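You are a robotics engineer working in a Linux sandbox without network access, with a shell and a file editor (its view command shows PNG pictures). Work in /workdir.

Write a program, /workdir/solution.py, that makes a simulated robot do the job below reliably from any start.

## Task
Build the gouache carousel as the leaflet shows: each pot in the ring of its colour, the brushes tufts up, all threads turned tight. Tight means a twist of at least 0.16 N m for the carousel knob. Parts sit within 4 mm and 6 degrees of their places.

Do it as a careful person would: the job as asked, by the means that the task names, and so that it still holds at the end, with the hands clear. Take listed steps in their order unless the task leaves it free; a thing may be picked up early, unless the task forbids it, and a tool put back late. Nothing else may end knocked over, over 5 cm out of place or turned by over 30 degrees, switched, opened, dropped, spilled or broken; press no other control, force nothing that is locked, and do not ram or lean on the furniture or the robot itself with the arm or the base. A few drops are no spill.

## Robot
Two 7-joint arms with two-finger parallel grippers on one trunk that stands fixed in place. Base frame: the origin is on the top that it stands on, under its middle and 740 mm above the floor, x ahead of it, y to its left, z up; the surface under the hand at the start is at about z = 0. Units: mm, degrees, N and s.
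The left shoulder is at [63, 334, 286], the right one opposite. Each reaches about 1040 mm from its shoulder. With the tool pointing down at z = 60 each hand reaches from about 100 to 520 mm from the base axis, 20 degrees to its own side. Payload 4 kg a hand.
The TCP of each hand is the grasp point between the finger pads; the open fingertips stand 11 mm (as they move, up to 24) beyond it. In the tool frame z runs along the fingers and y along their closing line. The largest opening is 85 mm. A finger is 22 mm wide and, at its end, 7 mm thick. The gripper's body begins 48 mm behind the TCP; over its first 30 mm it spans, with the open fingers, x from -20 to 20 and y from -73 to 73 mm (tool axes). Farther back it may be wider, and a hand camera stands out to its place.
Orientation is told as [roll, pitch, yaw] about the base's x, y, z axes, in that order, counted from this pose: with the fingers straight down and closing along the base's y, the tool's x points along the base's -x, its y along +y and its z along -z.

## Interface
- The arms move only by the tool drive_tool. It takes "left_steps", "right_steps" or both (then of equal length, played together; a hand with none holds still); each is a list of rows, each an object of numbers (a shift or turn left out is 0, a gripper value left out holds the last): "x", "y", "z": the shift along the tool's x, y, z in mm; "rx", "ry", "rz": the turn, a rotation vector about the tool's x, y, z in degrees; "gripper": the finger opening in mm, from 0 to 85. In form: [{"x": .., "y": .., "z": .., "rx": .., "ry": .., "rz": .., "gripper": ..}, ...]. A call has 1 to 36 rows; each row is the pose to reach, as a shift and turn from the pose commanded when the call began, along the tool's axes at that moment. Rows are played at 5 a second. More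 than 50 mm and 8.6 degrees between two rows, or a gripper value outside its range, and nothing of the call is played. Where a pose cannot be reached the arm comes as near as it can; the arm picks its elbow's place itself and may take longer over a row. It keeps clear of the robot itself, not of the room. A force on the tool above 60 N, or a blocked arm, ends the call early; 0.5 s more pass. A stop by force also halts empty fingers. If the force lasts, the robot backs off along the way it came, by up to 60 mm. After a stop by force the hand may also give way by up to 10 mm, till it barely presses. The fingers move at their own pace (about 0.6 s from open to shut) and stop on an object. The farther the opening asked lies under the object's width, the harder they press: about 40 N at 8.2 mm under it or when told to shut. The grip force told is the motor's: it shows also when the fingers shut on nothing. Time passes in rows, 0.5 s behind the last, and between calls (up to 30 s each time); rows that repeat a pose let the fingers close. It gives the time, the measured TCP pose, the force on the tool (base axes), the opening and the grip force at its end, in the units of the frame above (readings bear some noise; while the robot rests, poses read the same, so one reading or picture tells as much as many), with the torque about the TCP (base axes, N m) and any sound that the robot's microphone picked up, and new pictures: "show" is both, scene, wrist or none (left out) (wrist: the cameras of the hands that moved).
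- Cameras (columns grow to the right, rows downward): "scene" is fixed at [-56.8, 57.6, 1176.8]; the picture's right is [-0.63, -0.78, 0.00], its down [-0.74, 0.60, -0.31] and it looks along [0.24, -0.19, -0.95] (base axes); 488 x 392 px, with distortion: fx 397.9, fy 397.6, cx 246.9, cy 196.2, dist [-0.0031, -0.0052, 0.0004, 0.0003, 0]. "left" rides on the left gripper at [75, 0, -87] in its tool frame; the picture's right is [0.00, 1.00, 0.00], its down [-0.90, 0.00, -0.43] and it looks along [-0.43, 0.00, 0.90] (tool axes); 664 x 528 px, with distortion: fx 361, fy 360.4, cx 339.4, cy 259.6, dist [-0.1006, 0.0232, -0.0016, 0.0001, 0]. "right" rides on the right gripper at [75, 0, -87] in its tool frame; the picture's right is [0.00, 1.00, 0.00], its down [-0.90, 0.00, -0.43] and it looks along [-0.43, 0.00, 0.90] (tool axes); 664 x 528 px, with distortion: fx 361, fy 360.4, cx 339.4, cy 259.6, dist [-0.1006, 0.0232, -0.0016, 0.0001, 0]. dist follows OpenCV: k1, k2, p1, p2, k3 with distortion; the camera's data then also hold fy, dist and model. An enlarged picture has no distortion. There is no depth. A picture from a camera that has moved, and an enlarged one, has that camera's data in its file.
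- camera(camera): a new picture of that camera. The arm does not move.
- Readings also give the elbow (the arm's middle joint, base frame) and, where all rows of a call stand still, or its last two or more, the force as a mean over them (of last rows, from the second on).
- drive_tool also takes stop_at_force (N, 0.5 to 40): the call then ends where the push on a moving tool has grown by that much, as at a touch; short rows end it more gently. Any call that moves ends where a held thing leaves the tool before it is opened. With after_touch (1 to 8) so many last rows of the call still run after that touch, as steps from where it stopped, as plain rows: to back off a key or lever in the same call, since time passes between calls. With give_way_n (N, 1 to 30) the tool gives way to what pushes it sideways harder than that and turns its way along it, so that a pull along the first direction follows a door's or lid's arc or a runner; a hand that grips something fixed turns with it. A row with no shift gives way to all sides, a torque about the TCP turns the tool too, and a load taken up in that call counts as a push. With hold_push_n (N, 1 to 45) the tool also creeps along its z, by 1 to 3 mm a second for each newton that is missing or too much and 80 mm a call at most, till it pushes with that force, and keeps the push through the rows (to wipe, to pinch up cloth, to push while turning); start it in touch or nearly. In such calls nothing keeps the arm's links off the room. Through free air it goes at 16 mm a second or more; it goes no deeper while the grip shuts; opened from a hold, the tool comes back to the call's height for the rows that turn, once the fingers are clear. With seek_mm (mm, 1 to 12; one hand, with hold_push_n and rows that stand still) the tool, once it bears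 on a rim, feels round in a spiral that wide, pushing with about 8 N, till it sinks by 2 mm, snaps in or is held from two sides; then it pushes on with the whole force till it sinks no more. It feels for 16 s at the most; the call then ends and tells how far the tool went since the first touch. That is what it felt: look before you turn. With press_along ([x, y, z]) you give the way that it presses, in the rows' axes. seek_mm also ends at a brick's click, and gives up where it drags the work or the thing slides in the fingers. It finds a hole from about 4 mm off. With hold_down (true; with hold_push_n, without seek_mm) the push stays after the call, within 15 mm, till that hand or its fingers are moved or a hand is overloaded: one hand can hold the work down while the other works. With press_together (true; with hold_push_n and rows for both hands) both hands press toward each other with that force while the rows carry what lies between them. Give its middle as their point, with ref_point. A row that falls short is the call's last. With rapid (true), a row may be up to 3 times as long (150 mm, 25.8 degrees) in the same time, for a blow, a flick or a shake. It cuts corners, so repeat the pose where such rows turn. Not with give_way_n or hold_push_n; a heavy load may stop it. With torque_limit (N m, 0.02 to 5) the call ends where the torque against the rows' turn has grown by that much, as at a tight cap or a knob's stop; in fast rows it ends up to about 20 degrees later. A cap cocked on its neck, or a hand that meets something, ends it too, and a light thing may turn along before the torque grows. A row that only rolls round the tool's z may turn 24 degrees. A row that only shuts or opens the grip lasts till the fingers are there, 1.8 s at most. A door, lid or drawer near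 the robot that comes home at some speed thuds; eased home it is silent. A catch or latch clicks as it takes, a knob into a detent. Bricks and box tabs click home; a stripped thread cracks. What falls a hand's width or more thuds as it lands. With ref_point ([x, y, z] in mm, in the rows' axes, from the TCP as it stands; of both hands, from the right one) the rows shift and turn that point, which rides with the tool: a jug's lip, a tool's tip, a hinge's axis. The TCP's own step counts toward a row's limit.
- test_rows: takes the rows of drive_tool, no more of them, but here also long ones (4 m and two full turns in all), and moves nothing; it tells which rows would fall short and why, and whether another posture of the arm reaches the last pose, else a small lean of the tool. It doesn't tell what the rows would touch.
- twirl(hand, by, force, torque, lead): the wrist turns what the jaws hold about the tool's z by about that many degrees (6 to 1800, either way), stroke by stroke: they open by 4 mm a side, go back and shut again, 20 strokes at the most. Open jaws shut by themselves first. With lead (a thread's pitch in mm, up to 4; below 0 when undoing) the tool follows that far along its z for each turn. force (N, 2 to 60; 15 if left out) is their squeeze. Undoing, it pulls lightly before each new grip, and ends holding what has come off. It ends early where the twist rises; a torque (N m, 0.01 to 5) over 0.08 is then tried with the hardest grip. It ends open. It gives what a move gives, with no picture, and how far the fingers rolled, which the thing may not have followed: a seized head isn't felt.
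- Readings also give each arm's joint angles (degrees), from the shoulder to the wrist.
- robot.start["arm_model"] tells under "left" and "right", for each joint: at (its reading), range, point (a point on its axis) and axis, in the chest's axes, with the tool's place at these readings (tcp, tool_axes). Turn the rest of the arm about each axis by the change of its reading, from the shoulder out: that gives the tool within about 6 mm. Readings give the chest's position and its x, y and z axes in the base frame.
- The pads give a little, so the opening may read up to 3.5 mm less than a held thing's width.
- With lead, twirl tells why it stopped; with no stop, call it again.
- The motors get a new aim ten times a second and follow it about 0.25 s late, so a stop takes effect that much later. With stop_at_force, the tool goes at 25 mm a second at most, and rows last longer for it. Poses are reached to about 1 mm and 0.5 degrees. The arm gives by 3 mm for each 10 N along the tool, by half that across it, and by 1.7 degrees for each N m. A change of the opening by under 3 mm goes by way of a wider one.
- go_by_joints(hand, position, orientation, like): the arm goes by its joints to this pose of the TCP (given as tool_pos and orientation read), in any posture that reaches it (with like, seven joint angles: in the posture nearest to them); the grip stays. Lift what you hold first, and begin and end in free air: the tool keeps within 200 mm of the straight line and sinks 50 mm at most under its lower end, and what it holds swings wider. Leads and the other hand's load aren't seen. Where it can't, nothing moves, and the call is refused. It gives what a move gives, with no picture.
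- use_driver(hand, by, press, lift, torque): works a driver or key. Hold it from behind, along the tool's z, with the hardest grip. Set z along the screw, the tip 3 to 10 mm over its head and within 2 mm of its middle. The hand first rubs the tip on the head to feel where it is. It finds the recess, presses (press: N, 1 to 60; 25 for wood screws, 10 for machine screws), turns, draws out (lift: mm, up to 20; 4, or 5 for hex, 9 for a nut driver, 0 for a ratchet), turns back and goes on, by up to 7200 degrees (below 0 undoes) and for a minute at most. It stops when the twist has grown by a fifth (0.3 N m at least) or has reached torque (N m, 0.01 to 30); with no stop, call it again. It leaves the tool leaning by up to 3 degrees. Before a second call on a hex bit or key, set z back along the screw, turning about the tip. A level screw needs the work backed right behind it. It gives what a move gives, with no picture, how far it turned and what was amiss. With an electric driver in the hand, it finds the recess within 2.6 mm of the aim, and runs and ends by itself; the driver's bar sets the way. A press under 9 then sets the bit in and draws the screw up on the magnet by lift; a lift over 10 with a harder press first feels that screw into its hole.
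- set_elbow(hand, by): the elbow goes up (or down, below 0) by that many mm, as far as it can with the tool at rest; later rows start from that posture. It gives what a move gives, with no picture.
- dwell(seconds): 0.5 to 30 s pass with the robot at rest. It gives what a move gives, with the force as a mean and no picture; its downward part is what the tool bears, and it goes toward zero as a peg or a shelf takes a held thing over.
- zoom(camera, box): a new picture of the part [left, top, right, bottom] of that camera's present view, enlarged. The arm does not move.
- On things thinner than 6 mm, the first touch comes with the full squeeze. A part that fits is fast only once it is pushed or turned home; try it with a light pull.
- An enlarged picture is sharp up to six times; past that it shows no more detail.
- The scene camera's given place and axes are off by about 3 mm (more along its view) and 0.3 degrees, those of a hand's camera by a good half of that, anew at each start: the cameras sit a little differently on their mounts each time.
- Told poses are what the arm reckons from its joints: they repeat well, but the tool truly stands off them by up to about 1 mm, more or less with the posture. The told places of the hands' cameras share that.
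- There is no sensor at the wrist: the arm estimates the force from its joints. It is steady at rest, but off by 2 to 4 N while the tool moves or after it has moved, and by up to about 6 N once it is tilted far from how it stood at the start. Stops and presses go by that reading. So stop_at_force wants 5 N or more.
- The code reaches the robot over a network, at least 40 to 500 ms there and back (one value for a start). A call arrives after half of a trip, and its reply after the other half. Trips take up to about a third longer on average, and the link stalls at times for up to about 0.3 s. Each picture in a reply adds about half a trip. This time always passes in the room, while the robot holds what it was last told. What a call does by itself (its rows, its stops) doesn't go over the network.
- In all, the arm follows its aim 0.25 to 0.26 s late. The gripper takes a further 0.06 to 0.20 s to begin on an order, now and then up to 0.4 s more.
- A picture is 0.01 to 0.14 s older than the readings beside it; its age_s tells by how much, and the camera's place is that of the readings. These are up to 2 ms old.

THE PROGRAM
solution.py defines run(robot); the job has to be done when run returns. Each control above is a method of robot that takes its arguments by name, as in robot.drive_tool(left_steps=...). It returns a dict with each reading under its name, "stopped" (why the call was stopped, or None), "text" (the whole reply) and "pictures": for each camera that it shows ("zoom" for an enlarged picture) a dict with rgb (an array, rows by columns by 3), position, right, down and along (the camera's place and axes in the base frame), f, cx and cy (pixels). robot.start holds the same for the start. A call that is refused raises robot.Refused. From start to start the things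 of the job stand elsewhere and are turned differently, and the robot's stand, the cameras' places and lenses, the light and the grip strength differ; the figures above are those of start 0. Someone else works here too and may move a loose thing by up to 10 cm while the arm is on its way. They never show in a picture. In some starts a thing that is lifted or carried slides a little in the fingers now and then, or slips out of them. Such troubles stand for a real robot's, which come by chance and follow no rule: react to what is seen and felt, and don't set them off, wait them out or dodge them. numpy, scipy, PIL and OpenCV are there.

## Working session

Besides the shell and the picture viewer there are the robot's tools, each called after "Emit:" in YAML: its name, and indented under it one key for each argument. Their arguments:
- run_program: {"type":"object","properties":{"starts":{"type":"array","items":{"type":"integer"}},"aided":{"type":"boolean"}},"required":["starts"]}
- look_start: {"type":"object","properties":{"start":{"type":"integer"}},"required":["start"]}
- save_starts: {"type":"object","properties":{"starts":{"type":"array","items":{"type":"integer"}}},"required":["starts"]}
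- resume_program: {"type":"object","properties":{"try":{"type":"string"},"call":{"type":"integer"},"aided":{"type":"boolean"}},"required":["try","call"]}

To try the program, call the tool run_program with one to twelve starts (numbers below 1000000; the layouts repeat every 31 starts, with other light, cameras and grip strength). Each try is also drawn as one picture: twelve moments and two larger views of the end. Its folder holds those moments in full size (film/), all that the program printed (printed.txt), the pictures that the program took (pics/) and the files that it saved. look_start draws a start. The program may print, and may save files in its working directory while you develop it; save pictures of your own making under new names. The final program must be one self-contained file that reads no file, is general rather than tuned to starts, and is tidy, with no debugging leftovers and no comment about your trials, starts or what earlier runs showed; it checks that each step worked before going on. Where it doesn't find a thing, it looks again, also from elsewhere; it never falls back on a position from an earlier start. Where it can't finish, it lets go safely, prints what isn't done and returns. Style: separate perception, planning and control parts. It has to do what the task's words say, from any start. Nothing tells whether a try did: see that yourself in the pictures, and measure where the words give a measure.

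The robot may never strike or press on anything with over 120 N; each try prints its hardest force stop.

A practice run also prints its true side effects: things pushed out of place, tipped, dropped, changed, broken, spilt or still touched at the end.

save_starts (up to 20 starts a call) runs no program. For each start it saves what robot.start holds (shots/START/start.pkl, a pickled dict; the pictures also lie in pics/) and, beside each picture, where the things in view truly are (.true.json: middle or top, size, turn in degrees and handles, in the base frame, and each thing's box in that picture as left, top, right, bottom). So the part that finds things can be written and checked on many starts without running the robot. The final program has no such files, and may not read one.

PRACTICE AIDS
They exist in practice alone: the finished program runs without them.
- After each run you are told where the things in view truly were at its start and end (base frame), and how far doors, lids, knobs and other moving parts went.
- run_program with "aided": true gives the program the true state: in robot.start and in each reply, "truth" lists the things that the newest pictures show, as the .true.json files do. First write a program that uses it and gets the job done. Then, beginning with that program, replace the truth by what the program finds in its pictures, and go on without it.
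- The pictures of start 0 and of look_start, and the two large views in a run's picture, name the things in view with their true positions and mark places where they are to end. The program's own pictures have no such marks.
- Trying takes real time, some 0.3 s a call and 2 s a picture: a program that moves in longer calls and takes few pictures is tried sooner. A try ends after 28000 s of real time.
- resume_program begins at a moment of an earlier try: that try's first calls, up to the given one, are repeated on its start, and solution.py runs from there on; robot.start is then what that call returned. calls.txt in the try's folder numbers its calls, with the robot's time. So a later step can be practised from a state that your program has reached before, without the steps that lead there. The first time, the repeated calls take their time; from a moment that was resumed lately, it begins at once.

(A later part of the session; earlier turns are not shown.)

```bash
cd /workdir && cat src/3_planning.py
```

```text
# =============================================================================
# Planning
# =============================================================================


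class Kinematics:
    """One arm's joints. Planned postures keep the elbow up, with the third joint at zero."""

    def __init__(self, start, side):
        model = start["arm_model"][side]
        chest = Pose(start["chest position"], np.array(start["chest axes"]).T)
        self.limits = np.array(model["range"], float)
        self.points = chest.apply(model["point"])
        self.axes = unit(np.array(model["axis"]) @ chest.R.T)
        self.tool = chest @ Pose(model["tcp"], np.array(model["tool_axes"]).T)
        self.tool, self.points, self.axes = self.forward(-np.array(model["at"]))
        self.signs = np.sign(self.axes.sum(1))
        self.shoulder = np.append(self.points[0, :2], self.points[1, 2])
        self.upper, self.fore, self.wrist = np.diff([*self.points[[1, 3, 5], 2], self.tool.p[2]])

    def forward(self, joints):
        """The tool's pose and each joint's place and axis, for a stack of postures."""
        joints = np.asarray(joints, float)
        stack = joints.shape[:-1]
        frame = Pose(np.zeros(stack + (3,)), np.broadcast_to(np.eye(3), stack + (3, 3)))
        points, axes = [], []
        for i, (point, axis) in enumerate(zip(self.points, self.axes)):
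            points.append(frame.apply(point))
            axes.append(frame.R @ axis)
            R = turn(axis, joints[..., i])
            frame = frame @ Pose(point - R @ point, R)
        return frame @ self.tool, np.stack(points, -2), np.stack(axes, -2)

    def inverse(self, pose):
        """Postures for a stack of poses, and the degrees that each has to spare."""
        reach = pose.p - self.wrist * pose.axis - self.shoulder
        span = np.linalg.norm(reach, axis=-1)
        cosine = (span ** 2 - self.upper ** 2 - self.fore ** 2) / (2 * self.upper * self.fore)
        bend = np.arccos(np.clip(cosine, -1, 1))
        lean = np.degrees(np.arctan2(np.hypot(reach[..., 0], reach[..., 1]), reach[..., 2])
                          - np.arctan2(self.fore * np.sin(bend), self.upper + self.fore * np.cos(bend)))
        swivel, bend = azimuth(reach), np.degrees(bend)
        forearm = turn(UP, swivel) @ turn(Y, lean + bend)
        rest = np.swapaxes(forearm, -1, -2) @ pose.R @ self.tool.R.T
        pitch = np.degrees(np.arccos(np.clip(rest[..., 2, 2], -1, 1)))
        roll = np.degrees(np.arctan2(rest[..., 2, 1], -rest[..., 2, 0]))
        joints = self.signs * np.stack([swivel, lean, 0 * lean, bend, azimuth(rest[..., 2]), pitch, roll], -1)
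        spare = np.minimum(joints - self.limits[:, 0], self.limits[:, 1] - joints)
        spare = np.minimum((spare - [40, 10, 0, 0, 20, 0, 5]).min(-1), np.minimum(pitch - 12, bend - 18))
        return joints, spare

    def link_balls(self, points):
        """Balls along the upper arm and the forearm, from the joints' places."""
        shoulder, elbow, wrist = (points[..., i, None, :] for i in (1, 3, 5))
        upper = shoulder + np.linspace(0.4, 1, 6)[:, None] * (elbow - shoulder)
        fore = elbow + np.linspace(0.2, 1, 6)[:, None] * (wrist - elbow)
        return np.concatenate([upper, fore], -2), np.array([50] * 5 + [58] + [46] * 5 + [50], float)


def capsule_distance(points, capsules):
    """The distance of points to the nearest capsule (rows of two ends and a radius)."""
    if not len(capsules):
        return np.full(points.shape[:-1], np.inf)
    capsules = np.asarray(capsules, float)
    start, along = capsules[:, :3], capsules[:, 3:6] - capsules[:, :3]
    length2 = np.maximum((along ** 2).sum(1), 1e-6)
    ahead = points @ along.T - (start * along).sum(1)
    share = np.clip(ahead / length2, 0, 1)
    square = (points ** 2).sum(-1)[..., None] - 2 * points @ start.T + (start ** 2).sum(1)
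    return (np.sqrt(np.maximum(square - 2 * share * ahead + share ** 2 * length2, 0)) - capsules[:, 6]).min(-1)


def cylinder_distance(points, cylinders):
    """The distance of points to the nearest standing cylinder (rows of x, y, radius, top)."""
    if not len(cylinders):
        return np.full(points.shape[:-1], np.inf)
    cylinders = np.asarray(cylinders, float)
    out = np.hypot(points[..., :1] - cylinders[:, 0], points[..., 1:2] - cylinders[:, 1]) - cylinders[:, 2]
    over = points[..., 2:] - cylinders[:, 3]
    return (np.hypot(np.maximum(out, 0), np.maximum(over, 0)) + np.minimum(np.maximum(out, over), 0)).min(-1)


def capsule_balls(capsules):
    """Balls (x, y, z, radius) strung along capsules."""
    return np.array([(*at, c[6]) for c in np.asarray(capsules, float)
                     for at in np.linspace(c[:3], c[3:6], 2 + int(2 * np.linalg.norm(c[3:6] - c[:3]) / c[6]))])


class Room:
    """All that a hand can run into: table, walls, leaflet, parts and the robot itself."""

    MAST = [(0, 0, 0, 0, 0, 40, 52), (-115, 0, 98, 52, 0, 98, 34),
            (-5, 0, 105, -165, 0, 760, 27), (-120, -40, 830, -120, 40, 830, 90)]
    FURNITURE_GAP, ROBOT_GAP, ARM_GAP = 12.0, 6.0, 12.0

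    def __init__(self, hands, world):
        self.hands, self.world = hands, world
        # Until the walls and the leaflet have been seen, they are taken to be close.
        self.far_wall = max(680.0, max(hand.pose.p[0] for hand in hands) + 120)
        self.left_wall = max(470.0, max(hand.pose.p[1] for hand in hands) + 120)
        self.leaflet = None
        self.fixed = list(self.MAST)
        for x, y, z in (hand.arm.shoulder for hand in hands):
            self.fixed += [(x, y, 0, x, y, 140, 48), (x, y, 210, x, y, z, 58)]

    def arm_capsules(self, hand, joints=None):
        """The moving links of an arm, with its gripper."""
        tool, points, _ = hand.arm.forward(hand.joints if joints is None else joints)
        spread = hand.opening / 2 + 7
        parts = [([0, 0, -300], [0, 0, -120], 42), ([0, -45, -65], [0, 45, -65], 32),
                 ([-42, 0, -100], [80, 0, -100], 24), ([60, -28, -150], [60, 28, -150], 22)]
        parts += [([0, side * spread, -35], [0, side * spread, 12], 14) for side in (-1, 1)]
        if hand.load is not None:
            thing, hold = hand.load
            parts.append((hold.p, hold.apply(thing.height * UP), thing.radius))
        return [(*points[1], *points[3], 54), (*points[3], *points[5], 48)] + [
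            (*tool.apply(a), *tool.apply(b), radius) for a, b, radius in parts]

    def leaflet_balls(self):
        if self.leaflet is None:
            return np.zeros((0, 4))
        front, right, left = self.leaflet
        return np.array([(front + share * LEAFLET_DEPTH + 8, y, share * LEAFLET_HEIGHT - 4, 20)
                         for share in np.linspace(0.06, 0.96, 12) for y in np.linspace(right + 25, left - 25, 17)])

    def blockers(self, hand):
        """Balls for all that can hide the table from a hand's camera, apart from the parts."""
        own = hand_balls(hand.opening)
        own = own[(own[:, 2] > -100) & (own[:, 0] < 45)] + [0, 0, 0, 1.5]
        capsules = self.fixed + self.arm_capsules(hand.partner) + self.arm_capsules(hand)[:1]
        return np.vstack([placed(own, hand.pose), capsule_balls(capsules), self.leaflet_balls()])

    def leaflet_distance(self, points):
        if self.leaflet is None:
            return np.full(points.shape[:-1], np.inf)
        front, right, left = self.leaflet
        face = unit([-LEAFLET_HEIGHT, 0, LEAFLET_DEPTH])
        return np.maximum.reduce([(points - front * X) @ face, points[..., 2] - LEAFLET_HEIGHT,
                                  right - points[..., 1], points[..., 1] - left])

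    def furniture_distance(self, points):
        return np.minimum.reduce([self.far_wall - points[..., 0], self.left_wall - points[..., 1],
                                  self.leaflet_distance(points)])

    def part_solids(self, skip=()):
        """The parts as standing cylinders and, where they lie, as capsules."""
        cylinders, capsules = [], []
        for thing in self.world.known():
            if thing in skip:
                continue
            for x, y, radius, low, high in SOLIDS[thing.kind]:
                foot, top = thing.pose.apply([[x, y, low], [x, y, high]])
                if abs(thing.pose.axis[2]) > 0.99:
                    cylinders.append((top[0], top[1], radius, max(top[2], foot[2])))
                else:
                    inset = min(0.5 * radius, (high - low) / 2) * thing.pose.axis
                    capsules.append((*(foot + inset), *(top - inset), 1.1 * radius))
        return np.reshape(cylinders, (-1, 4)), np.reshape(capsules, (-1, 7))

    def part_distance(self, points, skip=()):
        cylinders, capsules = self.part_solids(skip)
        out = np.full(points.shape[:-1], 200.0)
        low = points[..., 2] < max(cylinders[:, 3].max(initial=0), capsules[:, [2, 5]].max(initial=0)) + 110
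        out[low] = np.minimum(cylinder_distance(points[low], cylinders), capsule_distance(points[low], capsules))
        return out

    def body(self, hand, joints, opening, load):
        """Centres and radii of the balls of an arm and its load, for a stack of postures."""
        tool, points, _ = hand.arm.forward(joints)
        balls = hand_balls(opening)
        if load is not None:
            balls = np.vstack([placed(load[0].balls(), load[1]), balls])
        links, link_radii = hand.arm.link_balls(points)
        return np.concatenate([tool.apply(balls[:, :3]), links], -2), np.concatenate([balls[:, 3], link_radii])

    def clearance(self, hand, joints, opening, load=None, skip=(), alone=False, reaching=False):
        """The least gap round the arm for a stack of postures; load is (thing, pose in the hand).

        Alone, the other arm is left out. Reaching, the fingers may come down to the table."""
        centres, radii = self.body(hand, joints, opening, load)
        gaps = [self.furniture_distance(centres) - self.FURNITURE_GAP, self.part_distance(centres, skip),
                capsule_distance(centres, self.fixed) - self.ROBOT_GAP,
                centres[..., 2] + (np.where(radii < 5, 20, -3) if reaching else 0)]
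        if not alone:
            gaps.append(capsule_distance(centres, self.arm_capsules(hand.partner)) - self.ARM_GAP)
        return (np.minimum.reduce(gaps) - radii).min(-1)

    def in_sight(self, hand, eyes, targets):
        """Whether neither the robot nor the leaflet stands between each eye and its target."""
        share = np.linspace(0.05, 0.95, 19)[:, None]
        points = eyes[..., None, :] + share * (targets - eyes)[..., None, :]
        gap = np.minimum(self.leaflet_distance(points), capsule_distance(points, self.fixed))
        return (gap - 24 * share[:, 0]).min(-1) > 0


class Paths:
    """Chooses postures, paths and viewpoints in a room."""

    TRAVEL_GAP = 12.0

    def __init__(self, room):
        self.room = room
        self.random = np.random.default_rng(0)

    def rate(self, hand, stages, opening, **how):
        """For stacks of poses that the tool passes in turn: the last postures and the least gaps.

        The gap is minus infinity where a joint would come too near its limit."""
        joints, spare = (np.array(a) for a in zip(*(hand.arm.inverse(poses) for poses in stages)))
        steady = np.abs(np.diff(joints, axis=0)).max((0, 2), initial=0) < 45
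        usable = np.flatnonzero((spare.min(0) > 3) & steady)
        gap = np.full(joints.shape[1], -np.inf)
        gap[usable] = np.inf
        for stage in joints:
            usable = usable[gap[usable] > 0]
            for chunk in np.array_split(usable, len(usable) // 60 + 1) if len(usable) else ():
                gap[chunk] = np.minimum(gap[chunk], self.room.clearance(hand, stage[chunk], opening, **how))
        return joints[-1], gap

    def route(self, hand, goal, alone=False):
        """Postures that lead the arm to the goal posture by free straight joint moves."""
        def gaps(postures):
            return self.room.clearance(hand, np.asarray(postures), hand.opening, hand.load, alone=alone)

        start = hand.joints
        start_gap, goal_gap = gaps([start, goal])
        if goal_gap < 0:
            raise NoWay("the goal is not free")

        def free(a, b):
            postures = np.linspace(a, b, 3 + int(np.abs(b - a).max() / 2.0))
            need = np.full(len(postures), self.TRAVEL_GAP)
            for end, gap in ((start, start_gap), (goal, goal_gap)):
                need = np.minimum(need, gap - 1 + 0.5 * np.maximum(np.abs(postures - end).max(1) - 4, 0))
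            return all((gaps(postures[part]) >= need[part]).all() for part in (np.s_[::5], np.s_[:]))

        def lifted(posture, rise):
            joints, spare = hand.arm.inverse(hand.arm.forward(posture)[0].raised(rise))
            return joints if spare > 1 and np.abs(joints - posture).max() < 70 else posture

        def routes():
            yield [goal]
            for rise in (25, 50, 90, 150, 230):
                first, last = lifted(start, rise), lifted(goal, rise)
                yield [lifted((start + goal) / 2, rise), goal]
                yield [first, goal]
                yield [last, goal]
                yield [first, last, goal]
            for attempt in range(400):
                rise = self.random.choice([40, 90, 160])
                spread = np.array([25, 15, 0, 20, 25, 25, 50]) * (0.4 + attempt / 300)
                via = start + self.random.uniform(0.2, 0.8) * (goal - start) + self.random.normal(0, 1, 7) * spread
                via, spare = hand.arm.inverse(hand.arm.forward(via)[0])
                if spare > 3 and gaps([via])[0] > self.TRAVEL_GAP:
                    yield [via, goal]
                    yield [lifted(start, rise), via, lifted(goal, rise), goal]

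        for route in routes():
            legs = [(a, b) for a, b in zip([start] + route, route) if b is goal or np.abs(b - a).max() > 0.5]
            if all(free(a, b) for a, b in legs):
                return [posture for a, b in legs for posture in self.hops(hand, a, b)]
        raise NoWay("no free path")

    def hops(self, hand, a, b):
        """Splits a joint move until the tool stays near the chord of each piece."""
        places = hand.arm.forward(np.linspace(a, b, 15))[0].p
        stray = capsule_distance(places, [(*places[0], *places[-1], 0)]).max()
        sink = min(places[0, 2], places[-1, 2]) - places[:, 2].min()
        if stray < 130 and sink < 30 and np.abs(b - a).max() < 170:
            return [b]
        return self.hops(hand, a, (a + b) / 2) + self.hops(hand, (a + b) / 2, b)

    def rests(self, hand, postures, margin):
        """Postures, nearest first, in which this arm keeps clear of the other one's given postures.

        The list is None if it is clear of them where it stands."""
        other = hand.partner
        swept = np.vstack([np.linspace(a, b, 2 + int(np.abs(b - a).max() / 8)) for a, b in zip(postures, postures[1:])])
        centres, radii = self.room.body(other, swept, other.opening, other.load)

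        def clear(joints):
            return (capsule_distance(centres, self.room.arm_capsules(hand, joints)) - radii).min() > margin

        if clear(hand.joints):
            return None
        bearing, reach, level = (a.ravel() for a in np.meshgrid(np.arange(-75, 76, 15.0), [270, 380], [330, 450, 560]))
        poses = Pose(hand.arm.shoulder * [1, 1, 0] + reach[:, None] * heading(bearing) + level[:, None] * UP,
                     tool_axes(bearing, 10.0))
        joints, gap = self.rate(hand, [poses], hand.opening, load=hand.load)
        joints = joints[gap > 25]
        joints = joints[np.argsort(np.abs(joints - hand.joints)[:, :6].sum(1))]
        return list(itertools.islice(filter(clear, joints), 4))

    def viewpoints(self, hand, target, distance, slants=(0, 12, 25, 38), shun=(), alone=True):
        """Tool poses from which the hand's camera sees the target, as (cost, hand, pose), best first.

        The slant is that of the line of sight, which should not come from near the eyes to be shunned."""
        yaw, slant, far = (a.ravel() for a in np.meshgrid(
            np.arange(0, 360, 20.0), sorted({s * sign for s in slants for sign in (-1, 1)}), [1.0, 1.25, 0.85]))
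        aim = CAMERA_SLANT - 11.0
        axes = tool_axes(yaw, aim + slant)
        sight = axes @ turn(Y, -aim)[:, 2]
        eyes = target - (far * distance)[:, None] * sight
        poses = Pose(eyes - axes @ CAMERA_MOUNT.p, axes)
        joints, gap = self.rate(hand, [poses], hand.opening, load=hand.load, alone=alone)
        cost = np.abs(slant) + 60 * np.abs(far - 1) + 0.3 * np.abs(joints - hand.joints).max(1)
        for eye in shun:
            cost += 4 * np.maximum(30 - angle_between(eye - target, -sight), 0)
        good = np.flatnonzero((gap > self.TRAVEL_GAP + 6) & self.room.in_sight(hand, eyes, target))
        return [(cost[i], hand, poses[i]) for i in good[np.argsort(cost[good])]]


# A way to hold a part. The lean is the tool's tilt when the part is upright; the pads
# take it by its axis at the station, which lies off their middle and back from their tips.
Grip = namedtuple("Grip", "cost lean station off back")
# One pick and place: the tool's poses at both ends, the part's pose at the goal, the openings.
Transfer = namedtuple("Transfer", "cost hand thing pick opening place release goal seat")


class Transfers:
    """Chooses the hand, the grip and the turn of the wrist that bring a part to a goal."""

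    STATIONS = {"pot": [34.0], "cup": [32.0], "knob": [28.0], "bearing": [9.0], "wheel": [44.0], "brush": [88.0, 70.0]}
    BITES = [(0, 0, 12), (3, 0, 7.5), (8, 0, 5), (12, 5, 5), (12, -5, 5), (20, 8, 2.5), (20, -8, 2.5)]
    LOOK_RISE, NEAR_RISE = 105.0, 36.0

    def __init__(self, room, paths):
        self.room, self.paths, self.world = room, paths, room.world

    @staticmethod
    def width(thing):
        return 2 * (HUB_RADIUS if thing.kind == "wheel" else thing.radius)

    @staticmethod
    def hover_rise(thing, seat):
        """How high above its goal a part is held for the last look."""
        if seat is None:
            return 60.0
        return {"bearing": 100.0, "wheel": 85.0, "knob": 55.0, "brush": 62.0}.get(thing.kind, 70.0)

    def hold(self, thing, grip):
        """The part's pose in the hand."""
        axes = tool_axes(0.0, grip.lean).T
        at = np.array([grip.off, 0, finger_reach(self.width(thing)) - grip.back])
        return Pose(at - grip.station * axes[:, 2], axes)

    def grips(self, thing, leans):
        """The grips in which the part keeps clear of the hand's body, cheapest first."""
        body = hand_balls(self.width(thing))
        body = body[body[:, 3] > 5]
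        bites = [(0, 0, 18)] if thing.kind == "wheel" else self.BITES
        out = []
        for lean, (rank, station), (cost, off, back) in itertools.product(
                leans, enumerate(self.STATIONS[thing.kind]), bites):
            ideal = 60 if thing.kind == "brush" else 0
            grip = Grip(cost + 0.6 * abs(abs(lean) - ideal) + 6 * rank, lean, station, off, back)
            balls = placed(thing.balls(), self.hold(thing, grip))
            if (np.linalg.norm(balls[:, None, :3] - body[:, :3], axis=2) - balls[:, 3:] - body[:, 3]).min() > 3:
                out.append(grip)
        return sorted(out)

    @staticmethod
    def frames(pose):
        """The frames of a round part at this pose whose y, the fingers' closing line, is about level."""
        slant = angle_between(pose.axis, UP)
        if slant < 12 or slant > 168:
            axes = turn(UP, np.arange(0, 360, 10.0)) @ turn(Y, 180 * round(slant / 180))
        else:
            axes = turn(UP, azimuth(pose.axis)) @ turn(Y, slant) @ turn(UP, np.add.outer([0, 180], [0, -12, 12, -24, 24]).ravel())
        return Pose(np.tile(pose.p, (len(axes), 1)), axes)

    def reaches(self, hand, thing, pose, hold, rises, picking):
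        """The tool's poses for the part at this pose, with the cost and opening of each that is free."""
        tools = self.frames(pose) @ hold.inverse()
        width = self.width(thing)
        floor = RACK_PLATE + 1.5 if thing.kind == "brush" and pose.p[2] > BRUSH_ON_RACK - 2 else 1.0
        costs, openings = np.full(len(tools.p), np.inf), np.zeros(len(tools.p))
        stages = [tools.raised(rise) for rise in rises]
        if thing.kind == "brush" and not picking and pose.axis[2] > 0.9:
            stages.insert(1, tools.shifted(-45 * tools.axis))
        for margin, extra in ((13, 0), (8, 8)) if picking else ((7, 0),):
            corners = tools.apply([(x * FINGER_WIDTH / 2, y * ((width + margin) / 2 + 7), finger_reach(width))
                                   for x in (-1, 1) for y in (-1, 1)])
            tried = np.flatnonzero((corners[..., 2].min(1) > floor) & (tools.axis[:, 2] < 0.05))
            if not len(tried) or costs.min() < 25:
                continue
            joints, gap = self.paths.rate(hand, [stage[tried] for stage in stages], width + margin,
                                          skip=(thing,), alone=True, reaching=True)
            cost = (extra + 4 * np.maximum(7 - gap, 0) + 0.5 * np.maximum(18 - gap, 0) + 25 * np.abs(tools.R[tried, 2, 1])
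                    + 0.05 * np.abs(joints[:, 6]) + 0.03 * np.abs(joints - hand.joints).max(1))
            better = (gap > 1.2) & (cost < costs[tried])
            costs[tried[better]], openings[tried[better]] = cost[better], width + margin
        free = np.isfinite(costs)
        return tools[free], costs[free], openings[free]

    def leans(self, thing, seat):
        if thing.kind == "wheel" or seat == "on the thread":
            return [0]
        if thing.kind == "brush":
            return [-65, -55, -45, 52, 60, 70, 80, 90] + [-90, -110, 110, 130] * (seat is None)
        if not thing.upright:
            return range(-150, 151, 15)
        return [0, 12, -12, 24, -24, 36, 48]

    def plan(self, thing, goal, seat, hands=None, turn_cost=None):
        """The cheapest single transfer to the goal pose, or None."""
        best = None
        hover = self.hover_rise(thing, seat)
        for grip in self.grips(thing, self.leans(thing, seat)):
            if best is not None and grip.cost + 8 > best.cost:
                break
            hold = self.hold(thing, grip)
            for hand in hands or self.room.hands:
                picks, pick_costs, openings = self.reaches(
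                    hand, thing, thing.pose, hold, (0, self.NEAR_RISE, 70, self.LOOK_RISE), True)
                if not len(pick_costs):
                    continue
                places, place_costs, releases = self.reaches(hand, thing, goal, hold, (0, hover / 2, hover), False)
                if not len(place_costs):
                    continue
                rolls = [hand.arm.inverse(tools)[0][:, 6] for tools in (picks, places)]
                costs = grip.cost + pick_costs[:, None] + place_costs + 0.04 * np.abs(rolls[0][:, None] - rolls[1])
                if turn_cost is not None:
                    costs += turn_cost(azimuth(places.R[:, :, 1]) - azimuth(picks.R[:, :, 1])[:, None])
                i, j = np.unravel_index(costs.argmin(), costs.shape)
                if best is None or costs[i, j] < best.cost:
                    best = Transfer(costs[i, j], hand, thing, picks[i], openings[i], places[j], releases[j], goal, seat)
        return best

    def free_spots(self, thing, near):
        """Places on the table, out of everything's way and in easy reach, best first."""
        spots = Sheet((160, -650), (600, 700), 25.0).points.reshape(-1, 3).astype(float)
        size = thing.height / 2 + 10 if thing.kind == "brush" else thing.radius + 8
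        gap = np.minimum.reduce([
            self.room.part_distance(spots + 3 * UP, (thing,)), self.room.furniture_distance(spots) - 50,
            capsule_distance(spots, self.room.fixed) - 40,
            np.linalg.norm(spots - self.world.base.pose.p, axis=1) - WHEEL_RADIUS - 10]) - size
        reach = np.min([np.abs(np.hypot(*(spots - hand.arm.shoulder)[:, :2].T) - 420) for hand in self.room.hands], 0)
        cost = np.linalg.norm((spots - near)[:, :2], axis=1) + 8 * np.maximum(35 - gap, 0) + 3 * np.maximum(reach - 100, 0)
        chosen = []
        for i in np.argsort(cost):
            if gap[i] > 10 and self.world.on_table(spots[i], size + 50) and all(
                    np.linalg.norm(spots[i] - other) > 90 for other in chosen):
                chosen.append(spots[i])
        return chosen

    @staticmethod
    def resting_poses(thing, spot):
        """Poses in which the part can be put down with its middle over the spot."""
        poses = [] if thing.kind == "brush" else [Pose(spot)]
        if thing.kind == "brush" or (thing.pose is not None and thing.pose.axis[2] < -0.5):
            poses += [Pose(spot + thing.radius * UP - thing.height / 2 * axis, swing(UP, axis))
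                      for axis in heading(np.arange(0, 360, 45.0))]
        return poses

    def plan_aside(self, thing, goal=None, seat=None):
        """A transfer to a free place on the table from which, if there is one, the goal can be reached."""
        start = thing.pose
        for spot in self.free_spots(thing, thing.middle)[:14]:
            for rest in self.resting_poses(thing, spot):
                first = self.plan(thing, rest, None)
                if first is None:
                    continue
                thing.pose = rest
                try:
                    if goal is None or self.plan(thing, goal, seat) is not None:
                        return first
                finally:
                    thing.pose = start
        raise NoWay(f"there is no way to move the {thing.name}")
```

```bash
cd /workdir && cat src/4_control.py; echo ------; cat dev/load.py; echo -----; cat dev/survey0.py; echo ----; cat dev/fake.py dev/build.py dev/m.py; echo ---; cat dev/t10.py dev/t12.py; ls runs
```

```text
# =============================================================================
# Control
# =============================================================================

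REST_AXES = np.diag([-1.0, 1.0, -1.0])


class Hand:
    """One arm with its gripper and camera: its newest readings and its moves."""

    def __init__(self, robot, side):
        self.robot, self.side = robot, side
        self.arm = Kinematics(robot.start, side)
        self.mount = Pose(np.zeros(3))
        self.load = None
        self.partner = None
        self.read(robot.start)

    def read(self, reply):
        axes = Rotation.from_euler("xyz", reply[f"{self.side}_orientation"], degrees=True).as_matrix()
        self.pose = Pose(reply[f"{self.side}_tool_pos"], axes @ REST_AXES)
        self.joints = np.array(reply[f"{self.side}_joint angles"], float)
        self.opening = float(np.clip(reply[f"{self.side}_grip_width"], 0, FULL_OPENING))
        self.force = np.array(reply[f"{self.side}_force"], float)
        self.torque = np.array(reply[f"{self.side}_ft_torque"], float)

    def call(self, control, **arguments):
        try:
            reply = getattr(self.robot, control)(**arguments)
        except self.robot.Refused as refusal:
            raise NoWay(f"{control} was refused: {refusal}") from refusal
        self.read(reply)
        self.partner.read(reply)
        return reply

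    def rows_to(self, pose, step):
        shift = self.pose.R.T @ (pose.p - self.pose.p)
        twist = Rotation.from_matrix(self.pose.R.T @ pose.R).as_rotvec(degrees=True)
        count = max(1, math.ceil(max(np.linalg.norm(shift) / step, np.linalg.norm(twist) / 7)))
        return [dict(zip(("x", "y", "z", "rx", "ry", "rz"), (np.r_[shift, twist] * share).tolist()))
                for share in np.linspace(0, 1, min(count, 34) + 1)[1:]]

    def drive(self, rows, **options):
        return self.call("drive_tool", **{f"{self.side}_steps": rows}, **options)

    def line(self, pose, step=30.0, **options):
        """Moves the tool straight to the pose; tells why it stopped short, or None."""
        rows = self.rows_to(pose, step)
        return self.drive(rows + rows[-1:], **options)["stopped"]

    def can_follow(self, pose):
        reply = self.robot.test_rows(**{f"{self.side}_steps": self.rows_to(pose, 25.0)})
        return "every row is in reach" in reply["text"]

    def set_opening(self, opening):
        self.drive([{"gripper": float(np.clip(opening, 0, FULL_OPENING))}] * 2)

    def hop(self, joints):
        """One straight joint move to the posture; tells why it stopped short, or None."""
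        pose = self.arm.forward(joints)[0]
        angles = Rotation.from_matrix(pose.R @ REST_AXES.T).as_euler("xyz", degrees=True)
        return self.call("go_by_joints", hand=self.side, position=pose.p.tolist(),
                         orientation=angles.tolist(), like=joints.tolist())["stopped"]
------
import glob,pickle,sys,time
for f in sorted(glob.glob('/workdir/src/[0-9]_*.py')): exec(compile(open(f).read(),f,'exec'))
exec(open('/workdir/dev/fake.py').read())
np.set_printoptions(precision=2,suppress=True,linewidth=170)
SURVEYS=sorted(glob.glob('/workdir/runs/009_*/survey.pkl')+glob.glob('/workdir/runs/010_*/survey.pkl'),key=lambda f:int(f.split('start')[1].split('/')[0]))
def cap2balls(caps):
    out=[]
    for c in caps:
        a,b,r=np.array(c[:3]),np.array(c[3:6]),c[6]
        out+=[(*p,r) for p in np.linspace(a,b,2+int(2*np.linalg.norm(b-a)/r))]
    return np.array(out)
def survey(f):
    d=pickle.load(open(f,'rb')); r=Fake(d['start']); L,R=Hand(r,'left'),Hand(r,'right'); L.partner,R.partner=R,L; room=Room([L,R],World()); views=[]; truth={}
    for s in d['shots']:
        L.joints,R.joints=s['q']; h=L if s['side']=='left' else R; P=Pose(*s['pose'])
        h.pose=P
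        v=View(s['pic'],P,CAMERA_MOUNT,room.blockers(h)); v.side=s['side']; views.append(v)
        for t in s['truth']:
            n=t['name'].replace('small ','').replace(' gouache pot','')
            truth[(n,tuple(t['centre']))]=t
    return views,[(n,np.array(c),t) for (n,c),t in truth.items()],room
def save(name,ims,cols=None,scale=1):
    ims=[np.clip(i,0,255).astype(np.uint8) for i in ims]; ims=[np.dstack([i]*3) if i.ndim==2 else i for i in ims]
    if scale!=1: ims=[cv2.resize(i,None,fx=scale,fy=scale,interpolation=cv2.INTER_AREA if scale<1 else cv2.INTER_CUBIC) for i in ims]
    cols=cols or len(ims); H=max(i.shape[0] for i in ims);W=max(i.shape[1] for i in ims)
    S=np.zeros((H*((len(ims)+cols-1)//cols),W*cols,3),np.uint8)
    for k,i in enumerate(ims): S[k//cols*H:k//cols*H+i.shape[0],k%cols*W:k%cols*W+i.shape[1]]=i
    cv2.imwrite(f'/workdir/view/{name}.png',S[...,::-1])
def ld(n):
    p=pickle.load(open(f'/workdir/runs/{n}.pkl','rb')); c=Pose(p['position'],Rotation.from_matrix(np.column_stack([p['right'],p['down'],p['along']])).as_matrix())
    return View(p,c@CAMERA_MOUNT.inverse(),CAMERA_MOUNT,np.zeros((0,4)))
def mk(kind,p,R=None,name=None):
    t=Thing(kind,name or kind); t.pose=Pose(p,R); return t
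def overlay(v,things,others=(),sc=2,crop=None,found=False):
    im=cv2.resize(v.rgb*(150/np.percentile(v.rgb,80)),None,fx=sc,fy=sc,interpolation=cv2.INTER_CUBIC).clip(0,255).astype(np.uint8); allp=[]
    for t in things:
        P,r,o,c=match_edges(v,t,others,1.0); uv=(v.project(P)+.5)*sc-.5; allp.append(uv)
        for q,oo,cc in zip(uv,o,c): cv2.circle(im,tuple((q*16).round().astype(int)),int(16*0.9),(0,255,255) if abs(oo)<1 and cc>.4 else (255,0,255),-1,cv2.LINE_AA,4)
    a=np.vstack(allp)
    if crop and len(a):
        lo=np.maximum(a.min(0)-crop,0).astype(int); hi=(a.max(0)+crop).astype(int); im=im[lo[1]:hi[1],lo[0]:hi[0]]
    return im
def layout(n):
    d=pickle.load(open('/workdir/dev/layouts.pkl','rb'))[n]; r=Fake(n); L,R=Hand(r,'left'),Hand(r,'right'); L.partner,R.partner=R,L
    W=World(); room=Room([L,R],W); room.far_wall,room.left_wall,room.leaflet=d['far'],d['left'],d['leaf']; W.table=np.array([[d['far']-TABLE_DEPTH,d['left']-TABLE_LENGTH],[d['far'],d['left']]])
    for t,p in zip(W.things,d['poses']): t.pose=p and Pose(*p)
    for h in (L,R): h.joints=np.array([0,10,0,88,0,90,0.]); h.pose=h.arm.forward(h.joints)[0]
    P=Paths(room); return W,room,P,Transfers(room,P),L,R
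-----
import pickle
def run(robot):
    L,R=Hand(robot,'left'),Hand(robot,'right'); L.partner,R.partner=R,L
    room=Room([L,R],[]); pl=Planner(room); shots=[]
    def go(h,az,r,z,tilt):
        p=h.arm.shoulder*[1,1,0]+r*heading(az)+z*UP
        q,sp=h.arm.inverse(Pose(p,tool_axes(az,tilt)))
        for j in pl.path(h,q): 
            w=h.hop(j)
            if w: print('stop',w)
    def snap(h):
        r=robot.camera(camera=h.side); shots.append(dict(side=h.side,pic=r['pictures'][h.side],q=[L.joints,R.joints],pose=(h.pose.p,h.pose.R),truth=r.get('truth')))
    for h in (L,R): h.line(h.pose.raised(max(0,350-h.pose.p[2])))
    go(L,5,340,350,-8); snap(L)
    go(L,5,390,370,25); snap(L)
    go(R,-50,330,350,-8); snap(R)
    go(R,0,340,350,-8); snap(R)
    go(R,0,390,370,25); snap(R)
    go(R,40,470,370,22); snap(R)
    go(R,55,360,350,-12); snap(R)
    go(R,-20,330,350,0)
    go(L,-50,370,350,-10); snap(L)
    go(L,-35,470,370,22); snap(L)
    pickle.dump(dict(start={k:v for k,v in robot.start.items()},shots=shots),open('survey.pkl','wb'))
----
import pickle,numpy as np
class Fake:
    class Refused(Exception): pass
    def __init__(s,n): s.start=pickle.load(open(f'/workdir/shots/{n}/start.pkl','rb')) if isinstance(n,int) else n
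import sys,glob
parts=[open(f).read() for f in sorted(glob.glob('/workdir/src/[0-9]_*.py'))]
extra=[open(f).read() for f in sys.argv[1:]]
open('/workdir/solution.py','w').write('\n\n'.join(parts+extra))
import sys,numpy as np,cv2
# usage: m.py out cols scale files...
out,cols,sc=sys.argv[1],int(sys.argv[2]),float(sys.argv[3]); fs=sys.argv[4:]
ims=[]
for f in fs:
    im=cv2.imread(f)
    if im is None: print('missing',f); continue
    if sc!=1: im=cv2.resize(im,None,fx=sc,fy=sc,interpolation=cv2.INTER_AREA if sc<1 else cv2.INTER_CUBIC)
    cv2.putText(im,f.split('/')[-1][:-4],(4,14),0,0.5,(0,255,255),1); ims.append(im)
H=max(i.shape[0] for i in ims);W=max(i.shape[1] for i in ims)
S=np.zeros((H*((len(ims)+cols-1)//cols),W*cols,3),np.uint8)
for k,i in enumerate(ims): S[k//cols*H:k//cols*H+i.shape[0],k%cols*W:k%cols*W+i.shape[1]]=i
cv2.imwrite(f'/workdir/view/{out}.png',S)
---
exec(open('/workdir/dev/load.py').read())
out={}
for f in SURVEYS:
    views,truth,room=survey(f); t0=time.time()
    far,left,leaf=find_furniture(views); W=World(); W.table=np.array([[far-TABLE_DEPTH,left-TABLE_LENGTH],[far,left]])
    fr,r,l=leaf
    B=np.array([(fr+s*LEAFLET_DEPTH+8,y,s*LEAFLET_HEIGHT-4,20) for s in np.linspace(.06,.96,12) for y in np.linspace(r+25,l-25,17)])
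    for v in views: v.cover(B)
    W.update(views)
    bad=[t.name for t in W.things if t.pose is None]; errs=[]
    for n,c,t in truth:
        cand=[u for u in W.parts if u.pose is not None and (u.paint==n or u.kind in n and u.kind!='pot')]
        if cand: errs.append((round(float(min(np.linalg.norm((u.middle-c)[:2]) for u in cand)),1),n))
    print(f.split('/')[-2],round(time.time()-t0,1),'missing',bad,sorted(errs)[-3:],'knob',W.knob.pose and W.knob.pose.p[:2].round(),(np.array(leaf)-W.base.pose.p[[0,1,1]]).round(),[b.pose and round(b.pose.p[2]) for b in W.brushes])
    out[int(f.split('start')[1].split('/')[0])]=dict(far=far,left=left,leaf=leaf,poses=[t.pose and (t.pose.p,t.pose.R) for t in W.things])
pickle.dump(out,open('dev/layouts.pkl','wb'))
exec(open('/workdir/dev/load.py').read())
# feasibility of brushes by tube azimuth
for n in (1,3,4,7,10,12,15,18,21,26,29):
    W,room,P,T,L,R=layout(n); t0=time.time()
    W.wheel.pose=Pose(W.base.pose.p+22*UP); W.knob.pose=W.seat_pose('on the thread'); W.bearing.pose=None
    for p in W.pots: p.seat=p.paint
    for c,s in zip(W.cups,CUP_SEATS): c.seat=s
    print(n,'base',W.base.pose.p[:2].round(),[b.middle[:2].round() for b in W.brushes],round(azimuth(W.brushes[0].pose.axis)))
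    for b in sorted(W.brushes,key=lambda b:b.middle[0])[:2]:
        row=[]
        for az in (0,90,200):
            W.wheel.pose=Pose(W.base.pose.p+22*UP,turn(UP,az-90)); W.reseat()
            m=T.plan(b,W.seat_pose('tube 1'),'tube 1')
            row.append('-' if m is None else f"{m.hand.side[0]}{m.cost:.0f} t{angle_between(m.pick.axis,-UP):.0f}/{angle_between(m.place.axis,-UP):.0f}@{azimuth(m.place.axis):.0f}")
        print('    ',row)
    print('   time',round(time.time()-t0,1))
002_start1
004_start0
005_start0
006_start0
007_start0
008_start1
008_start10
008_start12
008_start21
008_start26
008_start29
008_start3
008_start4
009_start1
010_start10
010_start12
010_start15
010_start18
010_start21
010_start26
010_start29
010_start3
010_start4
010_start7
```

View /workdir/start0/pics/000_scene.png

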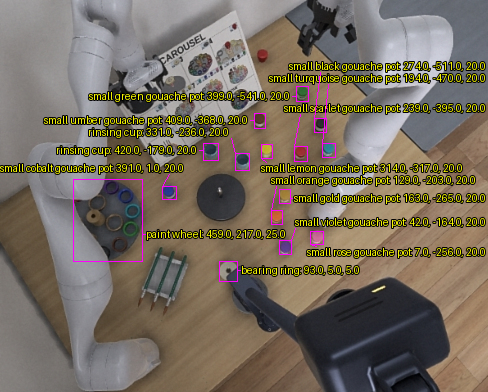

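```bash
cd /workdir && ls runs/00[4-7]_start0 runs/00[4-7]_start0/pics view | head -120; cat runs/010_start3/calls.txt | head -30; cat shots/0/pics/000_scene.true.json | head -c 1200
```

```text
runs/004_start0:
base.pkl
base.png
brush.pkl
brush.png
calls.txt
film
film.png
leaf.pkl
leaf.png
pics
printed.txt
solution.py
wheel.pkl
wheel.png
z0.pkl
z0.png
z1.pkl
z1.png
z2.pkl
z2.png
z3.pkl
z3.png
z4.pkl
z4.png

runs/004_start0/pics:
000_left.json
000_left.png
000_right.json
000_right.png
000_scene.json
000_scene.png
002_left.json
002_left.png
002_scene.json
002_scene.png
003_right.json
003_right.png
004_zoom.json
004_zoom.png
005_zoom.json
005_zoom.png
006_zoom.json
006_zoom.png
007_zoom.json
007_zoom.png
008_zoom.json
008_zoom.png
010_left.json
010_left.png
011_left.json
011_left.png
012_right.json
012_right.png

runs/005_start0:
calls.txt
film
film.png
pics
printed.txt
solution.py
w0.pkl
w0.png
w0_z0.pkl
w0_z0.png
w0_z1.pkl
w0_z1.png
w1.pkl
w1.png
w1_z0.pkl
w1_z0.png
w2.pkl
w2.png
w2_z0.pkl
w2_z0.png
w3.pkl
w3.png
w3_z0.pkl
w3_z0.png

runs/005_start0/pics:
000_left.json
000_left.png
000_right.json
000_right.png
000_scene.json
000_scene.png
006_left.json
006_left.png
007_zoom.json
007_zoom.png
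008_zoom.json
008_zoom.png
011_left.json
011_left.png
012_zoom.json
012_zoom.png
015_left.json
015_left.png
016_zoom.json
016_zoom.png
019_left.json
019_left.png
020_zoom.json
020_zoom.png

runs/006_start0:
b0.pkl
b0.png
b0_z0.pkl
b0_z0.png
b1.pkl
b1.png
b1_z0.pkl
b1_z0.png
b3.pkl
b3.png
b3_z0.pkl
1 1.1 s drive_tool
2 2.4 s drive_tool
3 9.8 s go_by_joints
4 10.1 s camera
5 12.9 s go_by_joints
6 13.1 s camera
7 21.6 s go_by_joints
8 21.9 s camera
9 25.1 s go_by_joints
10 25.3 s camera
11 28.1 s go_by_joints
12 28.3 s camera
13 31.3 s go_by_joints
14 31.5 s camera
15 34.3 s go_by_joints
16 34.5 s camera
17 38.9 s go_by_joints
18 42.1 s go_by_joints
19 42.3 s camera
20 45.1 s go_by_joints
21 45.3 s camera
{"time_s": 0.0, "things": [{"name": "bearing ring", "centre": [93.0, 5.0, 5.0], "size": [54.0, 51.0, 10.0], "yaw": -90.0, "tilt": 0, "foot_top_z": [0.0, 10.0], "box": [219, 261, 237, 281]}, {"name": "paint wheel", "centre": [459.0, 217.0, 25.0], "size": [260.0, 260.0, 50.0], "yaw": 5.0, "tilt": 0, "foot_top_z": [0.0, 50.0], "box": [73, 179, 142, 261]}, {"name": "small lemon gouache pot", "centre": [314.0, -317.0, 20.0], "size": [34.0, 34.0, 40.0], "yaw": -61.0, "tilt": 0, "foot_top_z": [0.0, 40.0], "box": [261, 144, 272, 158]}, {"name": "small gold gouache pot", "centre": [163.0, -265.0, 20.0], "size": [34.0, 34.0, 40.0], "yaw": -169.0, "tilt": 0, "foot_top_z": [0.0, 40.0], "box": [279, 189, 290, 203]}, {"name": "small orange gouache pot", "centre": [129.0, -203.0, 20.0], "size": [34.0, 34.0, 40.0], "yaw": 66.0, "tilt": 0, "foot_top_z": [0.0, 40.0], "box": [271, 210, 282, 224]}, {"name": "small scarlet gouache pot", "centre": [239.0, -395.0, 20.0], "size": [34.0, 34.0, 40.0], "yaw": 113.0, "tilt": 0, "foot_top_z": [0.0, 40.0], "box": [294, 146, 307, 161]}, {"name": "small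 rose gouache pot", "centre": [7.0, -256.0, 20.0], "size": [34.0, 34.0, 40.0], "yaw": 31.0, "tilt": 0, "foot_top
```

View /workdir/runs/004_start0/leaf.png

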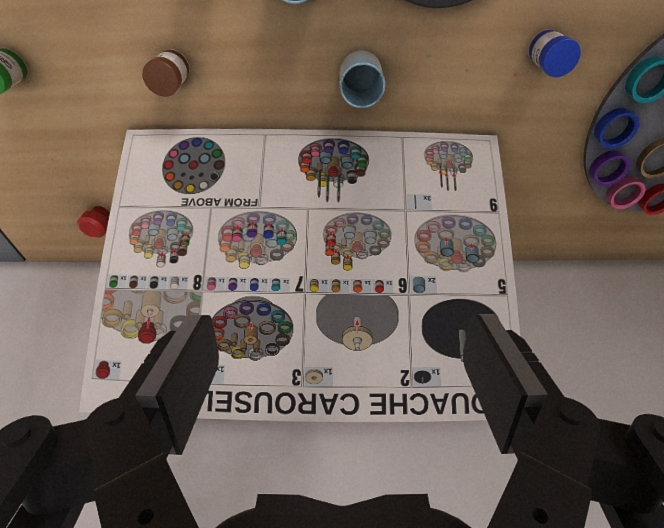

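```bash
cd /workdir && ls runs/006_start0/*.png runs/007_start0/*.png; python3 dev/m.py x 3 0.6 runs/005_start0/w0.png runs/005_start0/w2.png runs/006_start0/b0_z0.png runs/006_start0/b1_z0.png runs/004_start0/z0.png runs/004_start0/z1.png
```

```text
runs/006_start0/b0.png
runs/006_start0/b0_z0.png
runs/006_start0/b1.png
runs/006_start0/b1_z0.png
runs/006_start0/b3.png
runs/006_start0/b3_z0.png
runs/006_start0/film.png
runs/006_start0/grip0.png
runs/006_start0/grip1.png
runs/006_start0/mast0.png
runs/006_start0/mast1.png
runs/006_start0/n0.png
runs/006_start0/n0_z0.png
runs/006_start0/n0_z1.png
runs/006_start0/n1.png
runs/006_start0/n1_z0.png
runs/006_start0/n1_z1.png
runs/006_start0/q0.png
runs/006_start0/q0_z0.png
runs/006_start0/q0_z1.png
runs/006_start0/q1.png
runs/006_start0/q1_z0.png
runs/006_start0/q1_z1.png
runs/006_start0/w0.png
runs/006_start0/w0_z0.png
runs/006_start0/w0_z1.png
runs/006_start0/w1.png
runs/006_start0/w1_z0.png
runs/007_start0/film.png
runs/007_start0/g0_85.png
runs/007_start0/g0_85_z0.png
runs/007_start0/g0_85_z1.png
runs/007_start0/g90_34.png
runs/007_start0/g90_34_z0.png
runs/007_start0/g90_54.png
runs/007_start0/g90_54_z0.png
runs/007_start0/g90_85.png
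runs/007_start0/g90_85_z0.png
runs/007_start0/g90_85_z1.png
runs/007_start0/g90_9.png
runs/007_start0/g90_9_z0.png
runs/007_start0/leaf0.png
runs/007_start0/leaf1.png
runs/007_start0/mast0.png
runs/007_start0/mast0_z0.png
runs/007_start0/n0.png
runs/007_start0/n0_z0.png
runs/007_start0/own34.png
runs/007_start0/own54.png
runs/007_start0/own85.png
runs/007_start0/own9.png
```

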